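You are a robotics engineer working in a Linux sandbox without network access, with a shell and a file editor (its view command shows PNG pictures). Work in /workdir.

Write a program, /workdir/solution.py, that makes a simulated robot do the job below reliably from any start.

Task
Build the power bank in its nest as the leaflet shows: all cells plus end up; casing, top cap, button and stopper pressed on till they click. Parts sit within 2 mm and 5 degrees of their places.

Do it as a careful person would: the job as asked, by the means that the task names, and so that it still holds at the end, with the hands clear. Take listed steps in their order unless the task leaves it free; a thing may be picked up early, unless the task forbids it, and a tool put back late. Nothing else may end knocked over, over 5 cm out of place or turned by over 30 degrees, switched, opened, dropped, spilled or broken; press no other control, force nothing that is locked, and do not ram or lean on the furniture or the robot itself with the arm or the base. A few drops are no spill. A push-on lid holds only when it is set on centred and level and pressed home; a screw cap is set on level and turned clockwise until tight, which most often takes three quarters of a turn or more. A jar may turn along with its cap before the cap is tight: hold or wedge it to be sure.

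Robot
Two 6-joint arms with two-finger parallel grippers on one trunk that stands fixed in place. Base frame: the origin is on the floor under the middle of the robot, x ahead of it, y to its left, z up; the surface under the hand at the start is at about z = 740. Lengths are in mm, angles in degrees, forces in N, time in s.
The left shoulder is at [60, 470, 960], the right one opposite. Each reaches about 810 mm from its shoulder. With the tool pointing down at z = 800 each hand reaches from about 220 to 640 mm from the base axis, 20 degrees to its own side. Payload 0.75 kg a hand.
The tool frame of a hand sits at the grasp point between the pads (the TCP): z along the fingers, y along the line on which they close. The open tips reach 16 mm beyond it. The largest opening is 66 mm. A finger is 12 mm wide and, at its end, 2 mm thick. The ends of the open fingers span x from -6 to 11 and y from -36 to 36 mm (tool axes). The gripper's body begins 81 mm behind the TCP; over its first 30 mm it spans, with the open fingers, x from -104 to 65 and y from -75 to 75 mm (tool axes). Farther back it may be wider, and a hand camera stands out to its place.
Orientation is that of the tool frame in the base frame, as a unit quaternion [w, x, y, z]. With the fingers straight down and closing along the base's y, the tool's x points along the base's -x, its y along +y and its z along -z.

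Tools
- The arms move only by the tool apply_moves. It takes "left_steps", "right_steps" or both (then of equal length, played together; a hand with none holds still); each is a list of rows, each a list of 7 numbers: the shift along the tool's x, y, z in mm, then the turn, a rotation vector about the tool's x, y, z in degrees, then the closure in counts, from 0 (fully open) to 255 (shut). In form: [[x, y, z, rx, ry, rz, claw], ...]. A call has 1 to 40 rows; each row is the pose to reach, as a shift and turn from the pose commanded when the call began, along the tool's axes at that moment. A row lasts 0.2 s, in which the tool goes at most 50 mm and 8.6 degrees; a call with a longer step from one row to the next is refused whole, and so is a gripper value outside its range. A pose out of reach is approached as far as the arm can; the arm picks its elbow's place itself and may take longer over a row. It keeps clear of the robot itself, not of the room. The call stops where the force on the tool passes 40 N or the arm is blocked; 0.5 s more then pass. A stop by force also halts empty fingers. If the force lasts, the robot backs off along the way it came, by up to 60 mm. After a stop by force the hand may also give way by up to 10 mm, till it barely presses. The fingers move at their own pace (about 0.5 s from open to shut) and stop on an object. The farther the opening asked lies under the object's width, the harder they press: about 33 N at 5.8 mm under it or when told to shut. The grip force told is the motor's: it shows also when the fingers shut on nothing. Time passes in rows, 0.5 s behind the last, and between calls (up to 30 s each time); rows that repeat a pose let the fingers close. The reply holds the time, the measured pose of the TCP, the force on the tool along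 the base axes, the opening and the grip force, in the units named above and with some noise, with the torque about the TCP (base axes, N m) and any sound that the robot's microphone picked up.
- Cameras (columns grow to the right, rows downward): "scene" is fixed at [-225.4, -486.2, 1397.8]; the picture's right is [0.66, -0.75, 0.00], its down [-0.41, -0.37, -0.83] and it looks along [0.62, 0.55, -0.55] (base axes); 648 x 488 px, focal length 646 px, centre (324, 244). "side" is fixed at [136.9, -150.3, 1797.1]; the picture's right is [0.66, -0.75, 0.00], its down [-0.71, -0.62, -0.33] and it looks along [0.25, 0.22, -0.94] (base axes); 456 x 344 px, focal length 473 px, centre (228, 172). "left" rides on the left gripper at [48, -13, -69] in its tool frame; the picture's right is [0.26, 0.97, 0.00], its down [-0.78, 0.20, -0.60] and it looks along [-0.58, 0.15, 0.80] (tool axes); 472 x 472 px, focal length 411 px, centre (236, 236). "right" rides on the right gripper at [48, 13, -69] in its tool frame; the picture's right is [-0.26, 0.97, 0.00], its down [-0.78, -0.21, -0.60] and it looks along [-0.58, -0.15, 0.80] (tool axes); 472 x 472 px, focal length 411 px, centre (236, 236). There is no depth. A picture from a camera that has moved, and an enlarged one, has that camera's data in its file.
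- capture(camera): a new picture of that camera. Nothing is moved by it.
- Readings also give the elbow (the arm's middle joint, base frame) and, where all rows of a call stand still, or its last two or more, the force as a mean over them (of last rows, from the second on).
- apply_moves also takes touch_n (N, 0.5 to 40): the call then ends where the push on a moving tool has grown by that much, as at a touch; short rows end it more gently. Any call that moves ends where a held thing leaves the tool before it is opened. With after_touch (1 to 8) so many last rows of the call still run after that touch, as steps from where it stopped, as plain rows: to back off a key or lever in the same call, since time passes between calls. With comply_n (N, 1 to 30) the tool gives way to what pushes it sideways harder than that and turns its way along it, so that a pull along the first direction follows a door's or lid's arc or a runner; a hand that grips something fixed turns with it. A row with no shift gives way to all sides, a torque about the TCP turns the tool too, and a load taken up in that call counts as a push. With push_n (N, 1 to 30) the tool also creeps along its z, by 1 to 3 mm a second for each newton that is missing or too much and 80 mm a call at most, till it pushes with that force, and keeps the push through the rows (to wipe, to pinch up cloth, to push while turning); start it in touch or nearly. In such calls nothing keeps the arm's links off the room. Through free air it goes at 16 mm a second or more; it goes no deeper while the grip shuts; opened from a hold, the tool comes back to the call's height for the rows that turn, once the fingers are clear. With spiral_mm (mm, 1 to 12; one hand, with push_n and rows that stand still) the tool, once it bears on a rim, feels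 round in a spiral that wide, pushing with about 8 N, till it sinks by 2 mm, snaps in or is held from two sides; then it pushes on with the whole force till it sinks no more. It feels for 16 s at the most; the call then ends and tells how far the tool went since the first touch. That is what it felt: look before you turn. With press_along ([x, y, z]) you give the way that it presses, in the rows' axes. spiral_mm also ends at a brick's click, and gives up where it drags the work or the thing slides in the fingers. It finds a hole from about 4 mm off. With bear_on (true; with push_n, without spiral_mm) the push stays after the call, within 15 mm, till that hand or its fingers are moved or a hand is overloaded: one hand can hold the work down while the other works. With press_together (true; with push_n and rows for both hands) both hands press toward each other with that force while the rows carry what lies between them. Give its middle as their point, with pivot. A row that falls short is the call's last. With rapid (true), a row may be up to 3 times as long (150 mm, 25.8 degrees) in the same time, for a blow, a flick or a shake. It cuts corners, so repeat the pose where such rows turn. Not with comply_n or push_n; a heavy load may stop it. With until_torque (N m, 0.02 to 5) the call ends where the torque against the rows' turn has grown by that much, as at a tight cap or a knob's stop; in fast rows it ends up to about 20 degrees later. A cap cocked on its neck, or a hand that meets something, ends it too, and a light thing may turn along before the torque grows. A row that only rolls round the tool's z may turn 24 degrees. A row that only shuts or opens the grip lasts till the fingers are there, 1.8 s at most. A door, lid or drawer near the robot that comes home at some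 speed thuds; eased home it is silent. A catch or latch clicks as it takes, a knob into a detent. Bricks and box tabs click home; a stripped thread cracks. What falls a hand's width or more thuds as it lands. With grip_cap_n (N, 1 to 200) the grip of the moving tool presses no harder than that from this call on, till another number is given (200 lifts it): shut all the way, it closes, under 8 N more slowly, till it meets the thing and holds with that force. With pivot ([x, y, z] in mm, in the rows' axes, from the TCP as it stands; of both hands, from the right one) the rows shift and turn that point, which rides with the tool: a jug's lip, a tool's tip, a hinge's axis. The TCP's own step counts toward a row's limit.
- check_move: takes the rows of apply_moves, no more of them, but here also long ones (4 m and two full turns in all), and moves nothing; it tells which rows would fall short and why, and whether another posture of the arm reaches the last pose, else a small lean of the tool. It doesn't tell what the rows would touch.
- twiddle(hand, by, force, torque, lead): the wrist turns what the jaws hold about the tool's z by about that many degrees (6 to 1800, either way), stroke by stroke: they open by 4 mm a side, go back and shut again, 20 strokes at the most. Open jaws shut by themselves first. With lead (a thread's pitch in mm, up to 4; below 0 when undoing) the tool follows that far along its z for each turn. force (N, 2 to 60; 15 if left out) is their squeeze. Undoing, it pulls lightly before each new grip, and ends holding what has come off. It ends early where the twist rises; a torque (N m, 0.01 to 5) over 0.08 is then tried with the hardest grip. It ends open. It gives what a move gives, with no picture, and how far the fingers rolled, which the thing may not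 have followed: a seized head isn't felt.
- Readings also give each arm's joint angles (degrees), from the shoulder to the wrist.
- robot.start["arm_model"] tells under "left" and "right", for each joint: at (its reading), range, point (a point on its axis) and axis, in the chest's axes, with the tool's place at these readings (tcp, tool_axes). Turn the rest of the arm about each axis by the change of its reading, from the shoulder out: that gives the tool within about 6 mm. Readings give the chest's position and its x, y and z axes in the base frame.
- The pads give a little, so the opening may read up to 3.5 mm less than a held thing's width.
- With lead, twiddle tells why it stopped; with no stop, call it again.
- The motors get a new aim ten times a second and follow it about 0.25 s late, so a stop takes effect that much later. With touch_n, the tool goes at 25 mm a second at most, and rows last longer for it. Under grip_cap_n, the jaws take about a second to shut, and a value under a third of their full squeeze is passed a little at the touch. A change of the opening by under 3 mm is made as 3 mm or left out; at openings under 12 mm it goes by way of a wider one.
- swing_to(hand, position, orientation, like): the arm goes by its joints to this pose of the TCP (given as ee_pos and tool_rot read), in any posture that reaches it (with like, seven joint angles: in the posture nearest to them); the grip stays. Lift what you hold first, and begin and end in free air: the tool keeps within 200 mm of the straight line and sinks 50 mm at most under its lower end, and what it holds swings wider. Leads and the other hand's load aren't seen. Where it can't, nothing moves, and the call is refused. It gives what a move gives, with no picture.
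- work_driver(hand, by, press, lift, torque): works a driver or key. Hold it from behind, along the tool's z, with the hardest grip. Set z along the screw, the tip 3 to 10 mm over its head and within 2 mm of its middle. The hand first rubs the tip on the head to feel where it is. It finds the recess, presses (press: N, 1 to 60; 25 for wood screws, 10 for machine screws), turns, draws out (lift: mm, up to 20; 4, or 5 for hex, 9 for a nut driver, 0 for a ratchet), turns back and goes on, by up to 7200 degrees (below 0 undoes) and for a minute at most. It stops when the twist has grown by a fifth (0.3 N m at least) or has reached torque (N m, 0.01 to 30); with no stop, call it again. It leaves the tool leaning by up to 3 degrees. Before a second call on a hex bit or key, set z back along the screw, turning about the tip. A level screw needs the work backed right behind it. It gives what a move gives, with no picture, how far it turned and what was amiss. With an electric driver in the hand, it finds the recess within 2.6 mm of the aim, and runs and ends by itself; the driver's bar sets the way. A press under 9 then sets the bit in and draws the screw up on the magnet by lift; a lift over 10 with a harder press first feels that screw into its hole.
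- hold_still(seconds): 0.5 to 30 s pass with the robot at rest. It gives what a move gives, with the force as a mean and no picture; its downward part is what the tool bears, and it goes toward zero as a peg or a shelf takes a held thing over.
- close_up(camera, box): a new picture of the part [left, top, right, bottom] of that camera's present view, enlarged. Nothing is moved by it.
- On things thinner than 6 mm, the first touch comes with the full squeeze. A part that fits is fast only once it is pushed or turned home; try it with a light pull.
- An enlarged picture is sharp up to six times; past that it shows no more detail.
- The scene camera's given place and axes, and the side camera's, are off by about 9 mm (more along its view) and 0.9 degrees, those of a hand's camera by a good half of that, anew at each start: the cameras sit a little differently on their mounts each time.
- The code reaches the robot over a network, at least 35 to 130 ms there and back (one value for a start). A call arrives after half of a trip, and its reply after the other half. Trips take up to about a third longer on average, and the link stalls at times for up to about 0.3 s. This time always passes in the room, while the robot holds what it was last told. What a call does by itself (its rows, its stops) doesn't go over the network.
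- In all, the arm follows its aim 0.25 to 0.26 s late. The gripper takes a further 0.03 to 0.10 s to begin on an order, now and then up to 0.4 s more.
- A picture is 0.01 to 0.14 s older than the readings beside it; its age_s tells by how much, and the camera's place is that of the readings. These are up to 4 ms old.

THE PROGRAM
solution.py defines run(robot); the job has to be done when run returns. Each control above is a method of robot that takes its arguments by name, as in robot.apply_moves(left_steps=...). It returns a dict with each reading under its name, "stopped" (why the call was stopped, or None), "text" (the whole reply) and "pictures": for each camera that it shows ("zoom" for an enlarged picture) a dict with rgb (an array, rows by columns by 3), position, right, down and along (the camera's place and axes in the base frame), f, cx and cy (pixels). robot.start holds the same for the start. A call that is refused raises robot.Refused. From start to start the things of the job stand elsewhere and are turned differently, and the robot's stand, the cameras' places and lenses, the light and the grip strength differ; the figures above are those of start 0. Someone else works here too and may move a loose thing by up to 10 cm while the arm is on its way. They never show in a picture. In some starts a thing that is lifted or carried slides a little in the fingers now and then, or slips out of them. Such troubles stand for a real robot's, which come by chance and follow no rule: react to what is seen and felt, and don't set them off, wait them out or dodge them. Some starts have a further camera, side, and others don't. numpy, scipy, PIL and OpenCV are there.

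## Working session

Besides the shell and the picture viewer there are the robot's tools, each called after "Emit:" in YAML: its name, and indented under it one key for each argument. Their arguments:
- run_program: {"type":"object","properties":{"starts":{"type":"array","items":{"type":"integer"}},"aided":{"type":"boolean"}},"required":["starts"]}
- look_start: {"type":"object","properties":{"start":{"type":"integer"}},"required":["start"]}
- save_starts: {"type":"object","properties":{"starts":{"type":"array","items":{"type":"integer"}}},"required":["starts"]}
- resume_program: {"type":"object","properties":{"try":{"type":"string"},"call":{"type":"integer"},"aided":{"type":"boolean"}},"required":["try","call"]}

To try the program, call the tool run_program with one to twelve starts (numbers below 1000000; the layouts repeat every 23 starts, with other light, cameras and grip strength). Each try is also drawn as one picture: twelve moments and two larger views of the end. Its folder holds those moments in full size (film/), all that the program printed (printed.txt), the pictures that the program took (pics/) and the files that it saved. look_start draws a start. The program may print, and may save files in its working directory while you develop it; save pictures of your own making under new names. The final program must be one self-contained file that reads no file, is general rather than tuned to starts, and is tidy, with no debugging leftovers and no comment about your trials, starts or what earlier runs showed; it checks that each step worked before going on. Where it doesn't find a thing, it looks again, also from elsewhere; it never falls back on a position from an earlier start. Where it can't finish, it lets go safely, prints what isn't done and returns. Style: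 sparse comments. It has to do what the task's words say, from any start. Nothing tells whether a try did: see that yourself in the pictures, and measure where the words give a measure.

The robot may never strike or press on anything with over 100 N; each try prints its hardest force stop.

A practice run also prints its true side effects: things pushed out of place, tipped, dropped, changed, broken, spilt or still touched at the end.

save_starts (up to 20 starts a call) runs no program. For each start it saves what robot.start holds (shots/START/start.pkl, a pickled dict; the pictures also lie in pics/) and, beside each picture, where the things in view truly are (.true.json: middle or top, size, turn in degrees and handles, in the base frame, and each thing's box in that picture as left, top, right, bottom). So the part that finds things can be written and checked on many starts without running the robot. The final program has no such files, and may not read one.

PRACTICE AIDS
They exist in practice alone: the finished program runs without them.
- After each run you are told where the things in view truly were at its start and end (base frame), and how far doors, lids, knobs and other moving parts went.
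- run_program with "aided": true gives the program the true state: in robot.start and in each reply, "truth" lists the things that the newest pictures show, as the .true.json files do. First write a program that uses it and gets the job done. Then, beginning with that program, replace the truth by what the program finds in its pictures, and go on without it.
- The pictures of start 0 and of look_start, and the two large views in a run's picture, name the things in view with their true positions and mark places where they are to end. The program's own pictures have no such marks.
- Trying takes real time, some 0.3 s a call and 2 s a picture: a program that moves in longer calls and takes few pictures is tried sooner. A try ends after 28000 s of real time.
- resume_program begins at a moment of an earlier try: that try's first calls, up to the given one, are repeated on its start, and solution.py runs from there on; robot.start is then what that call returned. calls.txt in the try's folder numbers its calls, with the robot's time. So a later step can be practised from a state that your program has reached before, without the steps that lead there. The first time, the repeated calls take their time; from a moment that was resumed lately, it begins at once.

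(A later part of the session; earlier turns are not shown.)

```bash
cd /workdir; cat src/c_parts.py; cat src/i_plan.py
```

```text
# ---------------------------------------------------------------- the parts
# Each part's origin is the middle of its underside, with x along its length.

CORNERS = list(itertools.product((-1, 1), repeat=2))
PITCH = 20.45


def nest_shape():
    faces = block(155.5, 63.5, -10, -4, 'base', radius=5) + block(117.4, 38.8, -4, 0, 'white')
    for sx, sy in CORNERS:
        faces += loft([circle(7.1, z, sx * 71, sy * 25, 16) for z in (-4, -3.3)], 'silver')
        faces += block(17.1, 3, 0, 8.7, 'white', sx * 50.15, sy * 17.9) + block(3, 15.4, 0, 8.7, 'white', sx * 57.2, sy * 8.7)
    for sx, paint in ((1, 'green'), (-1, 'yellow')):
        faces += patch(outline(44.3, 8.3, -3.9, 0, sx * 30, -25.9), paint)
    return faces


def bottom_shape():
    return loft([outline(*loop) for loop in (
        (109, 27.6, 0, 3), (110, 28.6, 0.5, 3.5), (110, 28.6, 4, 3.5), (106.8, 25, 4, 1.5), (106.8, 25, 11, 1.5),
        (104.4, 22.6, 11, 0.1), (104.4, 22.6, 4, 0.1))], 'black')


def green_shape():
    faces = block(103.45, 21.66, 0, 1.6, 'pcb')
    for k in range(-2, 3):
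        faces += loft([circle(12.9, z, k * PITCH) for z in (1.6, 2.4)], 'silver')
    return faces


def bored(length, width, height, bore, paint):
    faces = loft([outline(length, width, z) for z in (0, height)], paint, ends=False)
    for k in range(-2, 3):
        x = k * PITCH
        x0, x1 = -length / 2 if k == -2 else x - PITCH / 2, length / 2 if k == 2 else x + PITCH / 2
        faces += loft([square_round(x0, x1, width, height, x), circle(bore, height, x), circle(bore, 0, x),
                       square_round(x0, x1, width, 0, x)], paint, ends=False)
    return faces


def cell_shape():
    body = loft([circle(d, z, n=32) for d, z in ((15, 0), (18, 1.5), (18, 62.9), (15, 64.4))], 'purple')
    return (body + patch(circle(14, -0.05)[::-1], 'silver') + patch(circle(14.95, 64.45), 'white')
            + loft([circle(7.9, z) for z in (64.4, 65)], 'silver'))


def orange_shape():
    faces = bored(103.2, 21.7, 8.85, 19.6, 'orange')
    faces += loft([outline(*loop) for loop in ((103.2, 21.7, 8.85), (103.2, 21.7, 10.25), (96.9, 11.6, 10.25),
                                               (96.9, 11.6, 8.85), (103.2, 21.7, 8.85))], 'orange', ends=False)
    for sx, sy in CORNERS:
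        faces += block(7.5, 1.1, 10.25, 15, 'orange', sx * 47.85, sy * 10.3)
        faces += block(1.1, 7.2, 10.25, 15, 'orange', sx * 51.05, sy * 7.25)
    return faces


def board_shape():
    return (block(99.6, 18.3, 0, 1.3, 'blue') + block(13.8, 6.35, 1.3, 10.7, 'silver', -28)
            + patch(outline(12, 4.55, 10.75, 0, -28), 'hole') + block(9, 3.8, 1.3, 10.6, 'silver', -2, radius=1.85)
            + block(10, 10, 1.3, 6.2, 'ink', 13, radius=2) + block(6, 6, 1.3, 5, 'silver', 32)
            + loft([circle(3.5, z, 32, n=12) for z in (5, 11)], 'hole'))


def casing_shape():
    loops = [outline(110, 28.4, z, 2, steps=2) for z in (0, 82)] + [outline(107.85, 26.25, z, 0.9, steps=2) for z in (82, 0)]
    return loft(loops + loops[:1], 'grey', ends=False)


def top_shape():
    faces = loft([outline(*loop) for loop in ((106.9, 24.9, 0, 1.5), (106.9, 24.9, 5.2, 1.5), (110.5, 29, 5.2, 3.5),
                                              (110.5, 29, 9.5, 3.5), (109.5, 28, 10, 3))], 'black')
    for x, length, width, radius in ((-28, 14.7, 7.4, 1), (32, 8.75, 8.75, 1), (-2, 10.8, 5.1, 2.5)):
        faces += loft([outline(length, width, 10.05, radius, x),
                       outline(length - 2.8, width - 2.8, 10.05, max(radius - 1.4, 0.05), x)], 'silver', ends=False)
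    for x in (9, 13, 17, 21):
        faces += patch(circle(2, 10.05, x, n=8), 'silver')
    return faces


def button_shape():
    return loft([circle(d, z) for d, z in ((3.2, 0), (5.75, 1.3), (5.75, 4.85), (11.8, 4.85), (12.8, 5.35), (12.8, 11.5),
                                           (11.8, 12))], 'green')


def stopper_shape():
    return (loft([outline(9.2, 1.7, 0), outline(11.8, 4.3, 1.3), outline(11.8, 4.3, 5.2)], 'yellow')
            + loft([outline(*loop) for loop in ((16.1, 9.1, 5.2, 2.5), (17.1, 10.1, 5.7, 3), (17.1, 10.1, 11.5, 3),
                                                (16.1, 9.1, 12, 2.5))], 'yellow'))


def cell_mat_shape():
    faces = block(205, 290, 0, 6, 'white', radius=6)
    for k in range(-2, 3):
        faces += loft([outline(size, size, z, 0, 40 * k, 122) for size, z in ((26, 6), (26, 20), (21, 20), (21, 6))], 'white')
    return faces + block(20, 13, 6, 11, 'white', -35, -114) + block(13, 13, 6, 11, 'white', 35, -114)


def leaflet_shape():
    return loft([outline(440, 193, 0, 0, 0, 86.5), outline(440, 10, 265, 0, 0, 130)], 'white')


# Cuts through a finger in the tool frame: z, the span in x, and its inner and outer face from the pad.
FINGER_SECTIONS = np.array([(-57, -17, 24, 6, 25), (-50, -25, 32, 5.6, 25), (-40, -24, 32, 4.8, 24.5),
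                            (-33, -19.5, 24, 4.2, 23), (-27, -16.4, 18, 3.7, 21), (16, -1.5, 8.6, 0, 1.2)])


def finger_shape(side):
    return loft([outline(x1 - x0, outer - inner, z, 0, (x0 + x1) / 2, side * (outer + inner) / 2)
                 for z, x0, x1, inner, outer in FINGER_SECTIONS], 'finger')


SHAPES = {name: Mesh(faces) for name, faces in {
    'nest': nest_shape(), 'bottom cap': bottom_shape(), 'green plate': green_shape(),
    'black holder': bored(103.4, 21.7, 12, 20, 'black'), 'cell': cell_shape(), 'orange holder': orange_shape(),
    'red plate': block(99.6, 18.3, 0, 1.6, 'red') + patch(outline(90, 5.3, 1.7), 'silver'), 'board': board_shape(),
    'casing': casing_shape(), 'top cap': top_shape(), 'stopper': stopper_shape(), 'button': button_shape(),
    'cell mat': cell_mat_shape(), 'narrow mat': block(150, 290, 0, 6, 'white', radius=6), 'leaflet': leaflet_shape(),
    'box': block(154, 110, 0, 95, 'white', 0, 45), 'riser': block(84, 8, -7, -0.5, 'white'),
}.items()}
FINGERS = {side: Mesh(finger_shape(side)) for side in (-1, 1)}

UPRIGHT, OVER, ON_SIDE = np.eye(3), about(0, 180), about(0, 90)
HALF_TURN = about(2, 180)


class Kind:
    """A kind of part: its colour, the ways it can lie (with how likely each is), and what turns leave it the same."""

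    def __init__(self, colour, rests=(), twins=(HALF_TURN,), count=1, is_round=False):
        self.colour, self.rests, self.count, self.is_round = colour, [(UPRIGHT, 1.0), *rests], count, is_round
        self.twins = [UPRIGHT, *twins]


KINDS = {
    'bottom cap': Kind('black'), 'green plate': Kind('green'), 'black holder': Kind('black'),
    'cell': Kind('purple', [(ON_SIDE, 1.0), (about(0, 45), 0.9)], (), 5, True),
    'orange holder': Kind('orange'), 'red plate': Kind('red'), 'board': Kind('blue', twins=()),
    'casing': Kind('grey', [(ON_SIDE, 1.0)], (HALF_TURN, OVER, OVER @ HALF_TURN)), 'top cap': Kind('black', twins=()),
    'stopper': Kind('yellow', [(OVER, 1.0), (ON_SIDE, 0.95), (about(1, 59), 0.95)]),
    'button': Kind('green', [(OVER, 1.0), (ON_SIDE, 0.95), (about(0, 55), 0.95)], (), 1, True),
}
THIN, SMALL = ('green plate', 'red plate'), ('button', 'stopper')
PLATES = (*THIN, 'board')


# ---------------------------------------------------------------- grasps and room for the hand

REACH = 596.0
TIP = np.array([3.5, 0.0, 16.0])


def box_points(x, y, z, pitch):
    axes = [np.linspace(lo, hi, int(np.ceil((hi - lo) / pitch)) + 1) for lo, hi in (x, y, z)]
    X = np.array(list(itertools.product(*axes)))
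    return X[((X == X.min(0)) | (X == X.max(0))).any(1)]


def finger_points(depths, pitch):
    points = []
    for z in depths:
        x0, x1, inner, outer = (np.interp(z, FINGER_SECTIONS[:, 0], column) for column in FINGER_SECTIONS.T[1:])
        points += [box_points((x0, x1), side, (z, z), pitch) for side in ((inner, outer), (-outer - 1e-3, -inner - 1e-3))]
    return np.concatenate(points)


FINGER_ENDS, FINGER_ROOTS = finger_points((16, 11, 5, -2, -10, -19), 7), finger_points((-30, -44, -57), 20)
HAND_BODY = np.concatenate([box_points(*box, 22) for box in (
    ((-22, 35), (-78, 78), (-97, -68)), ((45, 69), (-27, 27), (-89, -67)), ((-112, -55), (-25, 25), (-141, -99)),
    ((-33, 33), (-33, 33), (-210, -120)))])


# Balls (centre and radius, in the tool frame) that hold the hand; the forearm's are added between elbow and wrist.
HAND_BALLS = np.array([(3, -30, 0, 22), (3, 30, 0, 22), (3, -38, -38, 32), (3, 38, -38, 32), (6, -55, -83, 38), (6, 55, -83, 38),
                       (6, 0, -90, 42), (57, 0, -78, 30), (-83, 0, -120, 44), (0, 0, -150, 50)], float)
BALL_RADII = np.r_[HAND_BALLS[:, 3], np.full(6, 58.0)]


def balls(arm, q):
    T, points, _ = chain(arm.shoulder, q)
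    share = np.linspace(0, 1, 6)[:, None]
    return np.concatenate([apply(T, HAND_BALLS[:, :3]), points[..., 2:3, :] * share + points[..., 3:4, :] * (1 - share)], -2)


def between_arms(arm, q, other):
    """The room left between an arm at joint angles q and the other arm as it stands."""
    distance = norm(balls(arm, q)[..., None, :] - balls(other, other.q))
    return (distance - BALL_RADII - BALL_RADII[:, None]).min((-1, -2))


def opened(points, opening):
    return points + np.sign(points[:, 1:2] + 1e-6) * EY * opening / 2


def disc(radius):
    return cv2.getStructuringElement(cv2.MORPH_ELLIPSE, (2 * radius + 1,) * 2)


class Room:
    """Height maps of what the hand has to keep off: a tight one for the fingertips, a wide one for the rest."""

    def __init__(self, heights, for_tips=None):
        self.tight = cv2.dilate(heights if for_tips is None else for_tips, disc(1))
        self.wide = cv2.dilate(heights, disc(5))

    @staticmethod
    def over(heights, T, points):
        if T.size > 16 * 1500:
            parts = np.array_split(T.reshape(-1, 4, 4), T.size // 16000 + 1)
            return np.concatenate([Room.over(heights, some, points) for some in parts]).reshape(T.shape[:-2])
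        X = apply(T.astype(np.float32), points.astype(np.float32))
        return (X[..., 2] - heights[cell_of(X)]).min(-1)

    def for_tips(self, T, opening):
        return self.over(self.tight, T, opened(FINGER_ENDS, opening))

    def for_hand(self, T, opening):
        return self.over(self.wide, T, np.r_[opened(FINGER_ROOTS, opening), HAND_BODY])


def strain(q):
    """A cost for joint angles near the arm's limits; infinite beyond them."""
    reach = np.sqrt(UPPER ** 2 + FOREARM ** 2 + 2 * UPPER * FOREARM * np.cos(np.radians(q[..., 2] - UPPER_LEAN)))
    spare = np.minimum(q - LOWER_LIMIT, UPPER_LIMIT - q)[..., [0, 1, 3, 4, 5]].min(-1)
    cost = (np.maximum(reach - 560, 0) / 36) ** 2 + (np.maximum(20 - spare, 0) / 15) ** 2 + (q[..., 3] / 90) ** 2
    return np.where((reach < REACH) & (spare > 4) & (q[..., 2] < UPPER_LIMIT[2] - 8), cost, np.inf)


class Grasp:
    """The tool's pose T in the part's frame, the width between the fingers, and how little this grasp is liked."""

    def __init__(self, point, R, bite, width, cost, last=True):
        self.T, self.width, self.cost, self.last = pose(point - R @ (TIP - bite * EZ), R), width, cost, last


# The tool points down and closes along y; a lean about y brings the camera over the part if it is positive.
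FACINGS = (DOWN, HALF_TURN @ DOWN)
LEANS = np.arange(-45, 46, 5.0)
# For the long parts: the width, and how far over the underside the fingertips end, in order of liking.
HOLDS = {'bottom cap': (25, (5, 6.5)), 'green plate': (21.7, (-2.2, -3.4, 0.4)), 'black holder': (21.7, (4, 6.5)),
         'orange holder': (21.7, (2.5, 5)), 'red plate': (18.3, (-1.8, 0.4)),
         'top cap': (29, (3.5, 5.2)), 'casing': (28.4, (64,))}


@functools.cache
def grasps_of(kind):
    grasps = []
    if kind in HOLDS:
        width, feet = HOLDS[kind]
        for facing, lean, along, (rank, foot) in itertools.product(FACINGS, LEANS, (0, -12, 12, -26, 26, -38, 38), enumerate(feet)):
            point = np.array([along, 0, foot + 5 * abs(np.sin(np.radians(lean)))])
            cost = 0.5 * ((lean - 15) / 35) ** 2 + (along / 22) ** 2 + 0.6 * rank
            cost += (kind in THIN and foot > 0) * (4 + (lean / 20) ** 2)
            grasps.append(Grasp(point, facing @ about(1, lean), 0, width, cost))
    if kind == 'board':
        # The board is held by one of its sockets.
        for facing, lean, (along, width, cost) in itertools.product(FACINGS, LEANS, ((-3, 3.8, 0), (-28, 6.35, 0.8))):
            point = np.array([along, 0, 4.2 + 5 * abs(np.sin(np.radians(lean)))])
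            grasps.append(Grasp(point, facing @ about(1, lean), 0, width, cost + 0.5 * ((lean - 15) / 35) ** 2))
    if kind == 'casing':
        # A lying casing is pinched by a short wall, with one finger in its mouth.
        for end, side, facing, (slope, bite) in itertools.product(
                (UPRIGHT, OVER), (-1, 1), FACINGS, ((40, 5.0), (44, 4.2), (49, 3.4), (55, 2.6))):
            for way in (-1, 1):
                R = end @ about(0, way * slope) @ about(2, 90) @ facing
                point = (0, 0, 41) + end @ (54.5 * side, 7.0 * way, 41 - bite)
                grasps.append(Grasp(point, R, 0, 1.1, (5 - bite) / 2, last=False))
    if kind == 'cell':
        for lean, (height, cost) in itertools.product(np.arange(-135, 136, 5.0), ((48, 0), (58, 0.4), (38, 0.5), (16, 1))):
            grasps.append(Grasp(height * EZ, DOWN @ about(1, lean), 3.5, 18, cost + 0.3 * ((lean - 10) / 45) ** 2 * (abs(lean) < 60)))
    if kind in SMALL:
        ways = [(0, 12.8)] if kind == 'button' else [(0, 10.1), (90, 17.1)]
        for (turn, width), lean, bite in itertools.product(ways, np.arange(-180, 180, 7.5), (2.0, 0.3, -1.2)):
            cost = 0.3 * min(((lean - 10) / 45) ** 2, 1.5) + 0.5 * (2 - bite) + turn / 60
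            grasps.append(Grasp(8.6 * EZ, about(2, turn) @ DOWN @ about(1, lean), bite, width, cost))
    return grasps


def twins_of(kind, T):
    """The poses in which a part looks as it does at T and stands the same way up."""
    if not KINDS[kind].is_round:
        return [T @ pose(R=twin) for twin in KINDS[kind].twins if twin[2, 2] > 0]
    if abs(T[2, 2]) > 0.95:
        return list(T @ pose(R=about(2, np.arange(0, 360, 15))))
    level = unit(np.cross(EZ, T[:3, 2]))
    return [pose(T[:3, 3], np.c_[np.cross(y, T[:3, 2]), y, T[:3, 2]]) for y in (level, -level)]


# A part that no square grasp reaches is taken askew (roll, yaw); it lines up with the fingers as they close.
SQUARE = [(0, 0)]
ASKEW = list(itertools.product((0, -7, 7, -14, 14), (0, -10, 10, -20, 20, -30, 30, -42, 42)))
GAPES = (14, 7)


def skewed(T, roll, yaw):
    pinch = apply(T, TIP[None])[..., 0, :]
    turn = rot(yaw * EZ) @ rot((roll * unit(np.cross(T[..., :3, 1], EZ))).reshape(-1, 3)).reshape(T[..., :3, :3].shape)
    R = turn @ T[..., :3, :3]
    return pose(pinch - R @ TIP + abs(roll) / 7 * EZ, R)


def rate_tool(arm, T, widths, room):
    """The cost of gripping that width at each tool pose, and how far the fingers may open there."""
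    cost = np.where((T[..., 2, 2] < -0.45) & (np.abs(T[..., 2, 1]) < 0.45), 8 * T[..., 2, 1] ** 2, np.inf)
    opening, live = np.zeros(cost.shape), np.isfinite(cost)
    if live.any():
        cost[live] += strain(arm.joints(T[live]))
    for failed in arm.shunned:
        cost += 2.5 * (norm(T[..., :3, 3] - failed[:3, 3]) < 20) * (np.sum(T[..., :3, :3] * failed[:3, :3], (-1, -2)) > 2.94)
    for width in np.unique(widths):
        live = np.isfinite(cost) & (widths == width)
        if not live.any():
            continue
        at = T[live]
        back = shifted(at, -22 * at[:, :3, 2])
        hand = np.minimum(room.for_hand(at, width + GAPES[0]), room.for_hand(back, width + GAPES[0]))
        extra = np.where((hand > 3) & np.isfinite(strain(arm.joints(back))), np.maximum(14 - hand, 0) / 10, np.inf)
        gape, free = np.zeros(len(at)), np.isfinite(extra)
        free[free] = room.for_tips(at[free], width + 2) > 0.3
        for wide in GAPES[::-1]:
            free[free] = np.minimum(room.for_tips(at[free], width + wide), room.for_tips(back[free], width + wide)) > 0.3
            gape[free] = wide
        cost[live] += extra + np.select([gape == GAPES[0], gape > 0], [0, 0.8], np.inf)
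        opening[live] = width + gape
    return cost, opening


class Station:
    """A place where a part is or could be put, given by its equivalent poses."""

    def __init__(self, poses, toll=0.0, skews=SQUARE):
        self.ways, self.toll = list(itertools.product(poses, skews)), toll


def swing_toll(mesh, P, T, yaw, room):
    """The cost of what a part at P runs into as it turns to line up with the fingers at the tool poses T."""
    pinch, points = apply(T, TIP[None])[:, 0], box_points(*zip(mesh.lo, mesh.hi), 15)
    swung = np.array([pose(pinch - pinch @ R.T, R) @ P for R in about(2, (yaw / 2, yaw))])
    tight, wide = (-room.over(heights, swung, points).min(0) for heights in (room.tight, room.wide))
    return np.where(tight > 24, np.inf, 0.1 * np.maximum(wide, 0))


def rate_stations(arms, kind, grasps, stations, room):
    """Notes in each station the best of its ways for each choice of arm and grasp, with cost and opening."""
    ways = [way for station in stations for way in station.ways]
    if len(stations) > 1 and len(ways) * len(grasps) > 60000:
        for some in (stations[::2], stations[1::2]):
            rate_stations(arms, kind, grasps, some, room)
        return
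    T = np.array([P for P, _ in ways])[:, None] @ np.array([grasp.T for grasp in grasps])
    widths = np.tile([grasp.width for grasp in grasps], (len(ways), 1)).astype(float)
    toll = np.tile([grasp.cost / 2 for grasp in grasps], (len(ways), 1))
    for k, (P, (roll, yaw)) in enumerate(ways):
        if yaw and SHAPES[kind].hi[0] > 45:
            toll[k] += swing_toll(SHAPES[kind], P, T[k], yaw, room)
        if roll and kind in HOLDS:
            toll[k] += [2.0 * (apply(grasp.T, TIP)[2] + abs(roll) / 3 > SHAPES[kind].hi[2] - 2) for grasp in grasps]
        if roll or yaw:
            T[k], widths[k] = skewed(T[k], roll, yaw), widths[k] + abs(yaw) / 2 * (widths[k] > 5)
            toll[k] += (0.5 + (roll / 9) ** 2 + (yaw / 18) ** 2) * (2 if kind in SMALL else 1)
    cost, opening = (np.concatenate(x, 1) for x in zip(*(rate_tool(arm, T, widths, room) for arm in arms)))
    cost += np.tile(toll, len(arms))
    first = 0
    for station in stations:
        own = cost[first:first + len(station.ways)]
        station.cost, station.way = own.min(0) + station.toll, own.argmin(0)
        station.opening = opening[first + station.way, np.arange(cost.shape[1])]
        first += len(station.ways)


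TRANSFER = 2.5


def cheapest_route(start, between, goal, direct=True):
    """The cost and the legs (from, to, choice of arm and grasp) of the best way to the goal."""
    stations = [start, *between, goal]
    cost = np.array([station.cost for station in stations])
    total, routes = np.r_[0, np.full(len(stations) - 1, np.inf)], [[] for _ in stations]
    for turn in range(4):
        holding = total[:-1, None] + cost[:-1]
        if turn:
            holding[0] = np.inf
        arriving = holding.min(0) + cost + TRANSFER
        if not (turn or direct):
            arriving[-1] = np.inf
        before = list(routes)
        for k in np.flatnonzero(arriving.min(1) < total - 1e-6):
            choice = arriving[k].argmin()
            source = holding[:, choice].argmin()
            total[k], routes[k] = arriving[k, choice], before[source] + [(stations[source], stations[k], choice)]
    return total[-1], routes[-1]


def free_spots(heights, area, radius, near, most, among=True):
    """Points (x, y, z) on level ground, first those that are near and have that radius free all round."""
    level = area & (cv2.dilate(heights, disc(1)) - cv2.erode(heights, disc(1)) < 0.5) & (heights < TABLE + 7)
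    free = GRID * cv2.distanceTransform(level.astype(np.uint8), cv2.DIST_L2, 5)
    cells = np.argwhere((among & (free > min(0.45 * radius, 30)))[::3, ::3]) * 3
    X = np.c_[ORIGIN + GRID * cells, heights[tuple(cells.T)]]
    cost, spots = norm(X[:, :2] - near) + 4 * np.maximum(radius - free[tuple(cells.T)], 0), []
    while len(spots) < most and np.isfinite(cost).any():
        spots.append(X[np.argmin(cost)])
        cost[norm(X - spots[-1]) < 42 + 100 * len(spots) / most] = np.inf
    return spots


def stations_at(kind, spots, heights):
    """All ways in which a part can lie clear of other things at those spots."""
    mesh, stations = SHAPES[kind], []
    margins, points = [cv2.dilate(heights, disc(radius)) for radius in (5, 9)], box_points(*zip(mesh.lo, mesh.hi), 15)
    rests = [ON_SIDE, OVER] if kind in SMALL else {'casing': [about(0, -90)], 'cell': [ON_SIDE]}.get(kind, [])
    for spot, rest in itertools.product(spots, [UPRIGHT, *rests]):
        period = 360 if abs(rest[2, 2]) < 0.5 else 1 if KINDS[kind].is_round else 360 // len(twins_of(kind, ALONE))
        toll = 1.0 * (rest is UPRIGHT and kind in SMALL) + 0.5 * (rest is not UPRIGHT)
        for yaw in range(0, period, 15):
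            T = resting(mesh, about(2, yaw) @ rest, *spot)
            clear, roomy = (margin[cell_of(apply(T, points))].max() < spot[2] + 0.5 for margin in margins)
            if clear:
                stations.append(Station(twins_of(kind, T), toll + 0.7 * (not roomy)))
    return stations
```

```bash
cd /workdir; cat src/h_find.py
```

```text
# ---------------------------------------------------------------- finding things

HUES = {'red': (-12, 10, 0.5), 'orange': (12, 32, 0.55), 'yellow': (35, 58, 0.5), 'green': (105, 162, 0.4),
        'blue': (213, 240, 0.42), 'purple': (255, 305, 0.3)}
TABLE_TONE = np.array([102.0, 127, 142])
NEST_PAINT = {'black': 'base', 'grey': 'base', 'green': 'green', 'yellow': 'yellow'}


class Shot(View):
    """A hand camera's picture, whose pose follows the arm's calibration."""

    def __init__(self, picture, arm):
        super().__init__(picture)
        self.arm, self.q, self.width, self.masks = arm, arm.q, arm.width, {}
        self.place()
        some = self.soft[::4, ::4]
        h, s, v = cv2.split(cv2.cvtColor(some / 255, cv2.COLOR_RGB2HSV))
        table = (h > 180) & (h < 225) & (s > 0.18) & (s < 0.5) & (v > 0.3)
        if table.sum() > 300:
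            arm.balance = TABLE_TONE / np.median(some[table], 0)
        self.balance = arm.balance.astype(np.float32)

    def place(self):
        self.T = self.arm.tool(self.q) @ self.arm.lens()

    def fingers(self):
        return [(mesh, self.arm.tool(self.q) @ pose((0, side * self.width / 2, 0))) for side, mesh in FINGERS.items()]

    def mask(self, colour):
        if not self.masks:
            rgb = self.soft * self.balance
            h, s, v = cv2.split(cv2.cvtColor(rgb / 255, cv2.COLOR_RGB2HSV))
            found = {name: ((h - lo) % 360 < hi - lo) & (s > least) & (v > 0.12) for name, (lo, hi, least) in HUES.items()}
            logs = np.log((rgb + 2) / (TABLE_TONE + 2).astype(np.float32))
            light, warmth = logs[..., 1], logs[..., 0] - logs[..., 2]
            found['black'] = (light < -0.45) & (((s < 0.25) & (warmth > 0.15)) | (light < -1.3))
            found['grey'] = (light > -0.6) & (light < 0.3) & (s < 0.2) & (warmth > 0.2) & (warmth + 0.3 * light < 0.46)
            found['bright'] = (light > 0) & (s < 0.2) & (warmth > 0.2)
            found['dark'] = (light < -0.5) & (s < 0.45)
            found['not table'] = (np.abs(warmth) > 0.2) | (light < -0.9)
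            self.masks = {name: np.packbits(mask, 1) for name, mask in found.items()}
        return np.unpackbits(self.masks[colour], 1, self.size[0])

    def cover(self, bodies, paint=None, margin=2):
        """Where in the picture the bodies, or their faces of one paint, should show."""
        image = np.zeros(self.size[::-1], np.uint8)
        for mesh, T in bodies:
            tri = apply(inv(self.T) @ T, mesh.tri)
            front = (np.sum(np.cross(tri[:, 1], tri[:, 2]) * tri[:, 0], 1) < 0) & (tri[:, :, 2].min(1) > 3)
            corners = np.rint(self.pixels(tri) - 0.5).astype(np.int32)
            for k in np.argsort(mesh.tri[:, :, 2].mean(1)):
                if front[k]:
                    cv2.fillConvexPoly(image, corners[k], int(paint in (None, list(PAINT)[mesh.paint[k]])))
        return cv2.dilate(image, np.ones((2 * margin + 1,) * 2, np.uint8))

    def clear(self):
        """The pixels that look down at the table past the fingers."""
        u = np.stack(np.meshgrid(*(np.linspace(0, n, 30) for n in self.size)), -1)
        steep = cv2.resize((unit(self.rays(u)) @ -self.T[2, :3]).astype(np.float32), tuple(self.size)) > 0.45
        return steep.astype(np.uint8) * (1 - self.cover(self.fingers(), margin=8))


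def nest_guesses(shot):
    """Poses of the nest that would explain a green or yellow stripe in the picture."""
    for colour, end in (('green', 1), ('yellow', -1)):
        for contour in cv2.findContours(shot.mask(colour), cv2.RETR_EXTERNAL, cv2.CHAIN_APPROX_NONE)[0]:
            if len(contour) < 30:
                continue
            (x, y), sides, turn = cv2.minAreaRect(shot.on_plane(contour[:, 0] + 0.5, TABLE + 6)[:, :2].astype(np.float32))
            if 33 < max(sides) < 56 and 4 < min(sides) < 12.5:
                R = about(2, (turn + 90 * (sides[1] > sides[0])) % 180 - 180)
                yield pose((x, y, TABLE + 10) - R @ (30 * end, -25.9, 0), R)


ALONE = np.eye(4)


def sight_nest(shot, nest=None):
    """The best fit of the nest in one shot, or None."""
    tries = [(T, spread((4, 4, 10), 2.5)) for T in nest_guesses(shot)
             if (norm(gap(T, nest.T)[:2]) < 70 if nest else 300 < T[0, 3] < 750 and abs(T[1, 3]) < 450)]
    if nest:
        tries.append((nest.T, view_doubt(shot, nest.T[:3, 3]) + spread(1, 0.3)))
    fits = [Fit([shot], [(SHAPES['nest'], ALONE)], T, cov, rounds=5) for T, cov in tries]
    return max((fit for fit in fits if fit.score > 0.42 and fit.points > 120), key=lambda fit: fit.score, default=None)


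def levelled(T, z):
    return pose((*T[:2, 3], z), about(2, np.degrees(np.arctan2(T[1, 0], T[0, 0]))))


GRID, ORIGIN, EXTENT = 2.0, np.array([180.0, -640.0]), (370, 650)
GRID_POINTS = ORIGIN + GRID * np.stack(np.indices(EXTENT), -1)


def cell_of(X):
    """Row and column of points in the maps of the table."""
    at = np.clip(np.rint((X[..., :2] - ORIGIN) / GRID).astype(int), 0, np.array(EXTENT) - 1)
    return at[..., 0], at[..., 1]


class Evidence:
    """Maps of how much of a colour the shots show at some height over the table."""

    def __init__(self, shots, nest, furniture=(), built=()):
        self.shots, self.nest, self.furniture, self.built, self.colour = shots, nest, furniture, built, None

    def at(self, colour, z):
        if colour != self.colour:
            self.colour, self.layers, self.maps = colour, [], {}
            for shot in self.shots:
                valid, mask = shot.clear, shot.mask(colour)
                if colour == 'grey':
                    mask = mask | shot.mask('bright') * (1 - shot.cover([thing.body() for thing in self.furniture], margin=3))
                if colour in NEST_PAINT:
                    valid = valid * (1 - shot.cover([self.nest.body()], NEST_PAINT[colour]))
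                valid = valid * (1 - shot.cover([t.body() for t in self.built if KINDS[t.kind].colour == colour], margin=4))
                self.layers.append(np.dstack([mask * valid, valid]) * np.uint8(255))
        z = 2 * round(z / 2)
        if z not in self.maps:
            plane = np.array([[0, GRID, ORIGIN[0]], [GRID, 0, ORIGIN[1]], [0, 0, z], [0, 0, 1]])
            total = np.zeros(EXTENT + (2,), np.float32)
            for shot, layer in zip(self.shots, self.layers):
                K = np.array([[shot.f, 0, shot.centre[0] - 0.5], [0, shot.f, shot.centre[1] - 0.5], [0, 0, 1]])
                total += cv2.warpPerspective(layer, K @ (inv(shot.T) @ plane)[:3], EXTENT[::-1],
                                             flags=cv2.WARP_INVERSE_MAP | cv2.INTER_LINEAR)
            self.maps[z] = total[..., 0] / (total[..., 1] + 40), total[..., 1] / 255
        return self.maps[z]

    def search(self, colour, slices, yaws, allowed, most, least, ring=0.5, holes=1):
        """Peaks (score, x, y, yaw) of how well level slices (z, outline) lie in the colour, with little of it round them."""
        rows, columns = np.nonzero(allowed & (self.at(colour, slices[0][0])[0] > least))
        if not len(rows):
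            return []
        half = int(max(norm(points).max() for _, points in slices) / GRID) + 6
        window = np.s_[max(rows.min() - half - 8, 0):rows.max() + half + 8,
                       max(columns.min() - half - 8, 0):columns.max() + half + 8]
        maps = [cv2.morphologyEx(self.at(colour, z)[0][window], cv2.MORPH_CLOSE, np.ones((holes, holes))) for z, _ in slices]
        scores = []
        for yaw in yaws:
            each = []
            for shown, (_, points) in zip(maps, slices):
                inner = np.zeros((2 * half + 1,) * 2, np.uint8)
                corners = (points @ about(2, yaw)[:2, :2].T)[:, ::-1] / GRID + half
                cv2.fillConvexPoly(inner, np.rint(corners * 16).astype(np.int32), 1, shift=4)
                outer = cv2.dilate(inner, np.ones((7, 7), np.uint8)) - inner
                inner = cv2.erode(inner, np.ones((3, 3), np.uint8)) if inner.sum() > 60 else inner
                kernel = (inner / inner.sum() - ring * outer / outer.sum()).astype(np.float32)
                each.append(cv2.filter2D(shown, -1, kernel))
            scores.append(0.5 * (np.min(each, 0) + np.mean(each, 0)))
        best, which = np.max(scores, 0) * allowed[window], np.argmax(scores, 0)
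        peaks = []
        for _ in range(most):
            i, j = np.unravel_index(np.argmax(best), best.shape)
            if best[i, j] < least:
                break
            peaks.append((best[i, j], *(ORIGIN + GRID * np.array([i + window[0].start, j + window[1].start])), yaws[which[i, j]]))
            cv2.circle(best, (int(j), int(i)), max(half - 6, 12) * 2 // 3, 0, -1)
        return peaks


def region(x0, x1, y0, y1):
    allowed = np.zeros(EXTENT, bool)
    (i0, i1), (j0, j1) = cell_of(np.array([[x0, y0], [x1, y1]]))
    allowed[i0:i1, j0:j1] = True
    return allowed


def find_furniture(evidence):
    """The mats on either side of the nest, and the leaflet and the box behind it."""
    x, y = evidence.nest.T[:2, 3]
    things = []
    for kind, z, length, width, area in (
            ('cell mat', 6, 205, 290, (-140, 40, -340, -140)), ('narrow mat', 6, 150, 290, (-140, 40, 130, 360)),
            ('leaflet', 0, 420, 20, (110, 200, -110, 110)), ('box', 0, 150, 20, (150, 270, -480, -280))):
        slices = [(TABLE + z, outline(length, width, 0)[:, :2])]
        for _, px, py, yaw in evidence.search('not table', slices, np.arange(-114, -65, 1.5),
                                              region(*np.add(area, (x, x, y, y))), 1, 0.3, ring=0.8):
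            things.append(Thing(kind, pose((px, py, TABLE), about(2, yaw))))
    return things


def height_map(bodies, floor=TABLE):
    heights = np.full(EXTENT, floor, np.float32)
    for mesh, T in bodies:
        X = apply(T, mesh.skin)
        np.maximum.at(heights, cell_of(X), X[:, 2].astype(np.float32))
    return heights


def resting(mesh, R, x, y, ground):
    """The pose with rotation R, the middle over (x, y) and the lowest point on the ground."""
    middle = R @ (mesh.lo + mesh.hi) / 2
    return pose((x - middle[0], y - middle[1], ground - (mesh.tri @ R[2]).min()), R)


def apart(kind, A, B):
    """The angle between two rotations of a part, twins counted as the same."""
    if KINDS[kind].is_round:
        return angle(A[:, 2], B[:, 2])
    return min(norm(rotvec(A @ twin @ B.T)) for twin in KINDS[kind].twins)


def best_shots(shots, mesh, T, most):
    """The shots that show most of a body, and that from near."""
    X = apply(T, mesh.skin[::len(mesh.skin) // 40])
    worth = []
    for shot in shots:
        Xc = apply(inv(shot.T), X)
        u = shot.pixels(Xc)
        shown = shot.inside(u, 2) & (Xc[:, 2] > 20)
        share = shot.clear[u[shown, 1].astype(int), u[shown, 0].astype(int)].sum() / len(X)
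        worth.append(share ** 2 / Xc[:, 2].mean() if share > 0.25 else 0)
    return [shots[k] for k in np.argsort(worth)[::-1][:most] if worth[k] > 0]


def fit_part(shots, mesh, T, cov, others=(), **options):
    """A fit about the body's middle, so that doubt about its turn does not move it."""
    M = centred(mesh)
    fit = Fit(shots, [(mesh, inv(M))], T @ M, cov, others, **options)
    fit.T = fit.T @ inv(M)
    return fit


def slices_of(mesh, rest, floor):
    """Level outlines of a resting part: its top face, or two cuts through a tall one."""
    X = apply(resting(mesh, rest, 500, 0, floor), mesh.skin)
    heights = height_map([(mesh, resting(mesh, rest, 500, 0, floor))], 0)
    tall = X[:, 2].max() - floor
    cuts = [(floor + tall * k, tall / 8) for k in (0.3, 0.85)] if tall > 35 else [(np.median(heights[heights > 0]), 99)]
    return [(z, cv2.convexHull((X[np.abs(X[:, 2] - z) < reach, :2] - (500, 0)).astype(np.float32))[:, 0]) for z, reach in cuts]


def find_parts(evidence, kinds, allowed, ground, raised=0):
    """Candidates (worth, thing) for the kinds of part, lying so much raised over the ground."""
    hiding = [thing.body() for thing in [*evidence.furniture, *evidence.built] if thing.kind in ('nest', 'cell mat', *KINDS)]
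    level, found = np.median(ground[allowed]) + (6 if raised else 2), []
    for name in sorted(kinds, key=lambda name: KINDS[name].colour):
        kind, mesh = KINDS[name], SHAPES[name]
        is_long = mesh.hi[0] > 45
        looks = [(rest, likely, kind.colour, slices_of(mesh, rest, level + raised)) for rest, likely in kind.rests]
        if name == 'casing':
            # Standing on the bare table it mirrors that, and only its mouth shows.
            looks.append((UPRIGHT, 1.0, 'dark', [(level + 80, outline(108, 26, 0)[:, :2])]))
        for rest, likely, colour, slices in looks:
            yaws = np.arange(0, 360 if 0.1 < abs(rest[2, 2]) < 0.9 else 180, 30 if max(mesh.hi) < 20 else 7.5)
            if apart(name, rest, about(2, 90) @ rest) < 1:
                yaws = [0]
            for match, x, y, yaw in evidence.search(colour, slices, yaws, allowed, kind.count + 5, 0.3,
                                                    holes=7 if is_long and name != 'casing' else 1):
                R, turn = about(2, yaw) @ rest, (1, 1, 3) if name == 'casing' and rest is UPRIGHT else (7, 3, 3)
                cov = spread((4, 2.5, 3), turn, about(2, yaw)) if is_long else spread(2.5, 7)
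                for R in [R, HALF_TURN @ R][:1 + (apart(name, R, HALF_TURN @ R) > 179 and name != 'cell')]:
                    floor = np.median(ground[cell_of(apply(resting(mesh, R, x, y, 0), mesh.skin[::50]))])
                    T = resting(mesh, R, x, y, floor + max(raised, 1))
                    fit = fit_part(best_shots(evidence.shots, mesh, T, 4), mesh, T, cov, hiding, count=120, rounds=5)
                    found.append((likely * fit.score * match, Thing(name, fit.T)))
    return found


def choose_parts(candidates, wanted, present=()):
    """The best candidates that do not take up the same room, as many of each kind as wanted."""
    chosen = []
    for worth, thing in sorted(candidates, key=lambda pair: -pair[0]):
        if worth > 0.13 and sum(t.kind == thing.kind for t in chosen) < wanted[thing.kind] and not any(
                KINDS[t.kind].colour == KINDS[thing.kind].colour and overlapping(t, thing) for t in [*chosen, *present]):
            chosen.append(thing)
    return chosen


def overlapping(a, b):
    for one, other in ((a, b), (b, a)):
        X = apply(inv(other.T) @ one.T, one.mesh.skin[::20])
        if np.all((X > other.mesh.lo - (0, 0, 4)) & (X < other.mesh.hi + (0, 0, 4)), 1).mean() > 0.2:
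            return True
    return False


def work_area(evidence):
    """Where the parts of this job can lie: on the table, off the leaflet and the next station."""
    x, y = evidence.nest.T[:2, 3]
    other, seen = evidence.at('not table', TABLE)
    table = cv2.morphologyEx(((other < 0.2) & (seen > 0.5)).astype(np.uint8), cv2.MORPH_OPEN, np.ones((5, 5)))
    table *= region(x - 300, x + 400, y - 485, y + 520)
    rows, columns = (np.flatnonzero(table.sum(axis) > 40) for axis in (1, 0))
    (x0, y0), (x1, y1) = ORIGIN + GRID * np.array([[rows[0], columns[0]], [rows[-1], columns[-1]]])
    behind = height_map([thing.body() for thing in evidence.furniture if thing.kind in ('leaflet', 'box')]) > TABLE + 20
    return region(x0 + 8, x1, y0, y1 - 8) & ~behind


def shows(shot, bodies, X):
    """Which of the points X no body or finger hides in a shot."""
    u, Xc = shot.project(X), apply(inv(shot.T), X)
    return shot.inside(u, 3) & (Xc[:, 2] > 10) & (cast(shot, [*bodies, *shot.fingers()], u)[0] > Xc[:, 2] - 1.5)


def brightness(shot, X):
    return tone(shot.sample(shot.project(X)).mean(-1))


def plus_sign(shots, cell, others):
    """Above 0 if the cell's ends look as its pose says (a nub at plus, a plain disc at minus), below if swapped."""
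    votes = 0.0
    for shot, (T, sign) in itertools.product(shots, ((cell.T, 1), (cell.turned(OVER), -1))):
        rings = apply(T, [circle(d, 64.8, n=16) for d in np.arange(5, 11.3, 0.7)])
        facing = unit(shot.T[:3, 3] - rings[0, 0]) @ T[:3, 2]
        shown = shows(shot, others, rings.reshape(-1, 3)).reshape(-1, 16).all(0)
        if facing > 0.35 and shown.sum() >= 6:
            tones = brightness(shot, rings[:, shown])
            relief = np.median(np.ptp(np.diff(tones, axis=0), axis=0))
            glare = np.median(tones) > tone(235)
            votes += sign * min(facing / 0.6, 1) * shown.mean() * np.clip(2 * np.log(relief / 0.029 + 1e-3), 0 if glare else -1, 2)
    return votes


def label_ink(shot, T):
    """How much print a casing at T shows where the large line of its label belongs."""
    x, z = np.meshgrid(np.arange(-36, 36, 0.5), np.arange(-22, 22, 0.5))
    X = apply(T, np.stack([x, np.full(x.shape, -14.2), 41 + z], -1))
    if unit(shot.T[:3, 3] - X[0, 0]) @ T[:3, 1] > -0.2:
        return 0.0
    tones = brightness(shot, X).astype(np.float32)
    ink = np.abs(cv2.GaussianBlur(tones, (0, 0), 1) - cv2.GaussianBlur(tones, (0, 0), 8))
    return ink[(np.abs(x) < 24) & (np.abs(z - 6) < 4.5)].mean() / np.median(ink[np.abs(z) > 15])


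class Portrait:
    """An enlarged shot of a small part, against which poses are tried; alike marks other things of its colour."""

    U = np.stack(np.meshgrid(*[np.linspace(0.02, 0.98, 64)] * 2), -1).reshape(-1, 2)

    def __init__(self, shot, thing, others, alike):
        self.shot, self.mesh, self.u = shot, thing.mesh, self.U * shot.size
        mask = shot.mask(KINDS[thing.kind].colour) * (1 - alike)
        cv2.drawContours(mask, cv2.findContours(mask, cv2.RETR_EXTERNAL, cv2.CHAIN_APPROX_SIMPLE)[0], -1, 1, cv2.FILLED)
        _, labels, _, middles = cv2.connectedComponentsWithStats(mask)
        sizes = np.bincount(labels.ravel()) / (1 + (3 * norm(middles - shot.size / 2) / shot.size[0]) ** 2)
        self.mask = labels == 1 + np.argmax(np.r_[sizes[1:], 0])
        self.core = cv2.erode(self.mask.astype(np.uint8), disc(int(shot.size[0] / 100)))
        self.screen = np.where(self.at(alike, self.u), 0, cast(shot, [*others, *shot.fingers()], self.u)[0]) + 2
        self.seen = self.u[self.at(self.mask, self.u)]

    def at(self, image, u):
        return image[tuple(np.clip(u, 0, self.shot.size - 1).astype(int).T[::-1])]

    def match(self, T):
        """How well the part at T explains outline and shading, and the shift that centres it on what is seen."""
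        depth, _, _, facing = cast(self.shot, [(self.mesh, T)], self.u)
        own = depth < self.screen
        if min(own.sum(), len(self.seen)) < 30:
            return 0.0, np.zeros(3)
        shift = self.seen.mean(0) - self.u[own].mean(0)
        u, facing = self.u[own] + shift, facing[own]
        both, core = self.at(self.mask, u).sum(), self.at(self.core, u) > 0
        if core.sum() < 20:
            return 0.0, np.zeros(3)
        tones = tone(self.shot.sample(u[None, core])[0].max(-1))
        terms = np.c_[facing, (facing[:, :, None] * facing[:, None]).reshape(-1, 9)][core]
        unexplained = np.std(tones - terms @ np.linalg.lstsq(terms, tones, rcond=1e-3)[0]) / (np.std(tones) + 0.05)
        worth = (both / (len(u) + len(self.seen) - both)) ** 3 * (1 - unexplained)
        return worth, self.shot.T[:3, :2] @ shift * depth[own].mean() / self.shot.f


ANY_TURNS = Rotation.random(500, 0).as_matrix()


def posed_small(thing, portraits):
    """How well a small part is explained at best, and its pose then; the ways it likes to lie are preferred."""
    sights = unit([portrait.shot.T[:3, 3] - thing.middle() for portrait in portraits])
    spreading = np.linalg.inv(len(sights) * np.eye(3) - sights.T @ sights + 0.05 * np.eye(3))

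    def best_of(turns, middle):
        guesses = []
        for R in turns:
            worths, shifts = zip(*(portrait.match(pose(middle, R) @ inv(centred(thing.mesh))) for portrait in portraits))
            guesses.append((np.prod(worths) ** (1 / len(worths)), R, middle + spreading @ np.sum(shifts, 0)))
        return sorted(guesses, key=lambda guess: -guess[0])

    def refined(guess, axes, likely):
        for size in (9, 9, 5, 3):
            guess = best_of(rot(size * np.r_[[(0, 0, 0)], axes, -axes]) @ guess[1], guess[2])[0]
        return likely * guess[0], pose(guess[2], guess[1]) @ inv(centred(thing.mesh))

    middle, spins = best_of([thing.T[:3, :3]], thing.middle())[0][2], about(2, np.arange(0, 360, 20))
    found = [refined(best_of(spins @ rest, middle)[0], EZ[None], 1) for rest in (UPRIGHT, OVER, ON_SIDE)]
    if max(worth for worth, _ in found) < 0.45:
        found += [refined(guess, np.eye(3), 0.8) for guess in best_of(ANY_TURNS, middle)[:6]]
    return max(found, key=lambda pair: pair[0])
```

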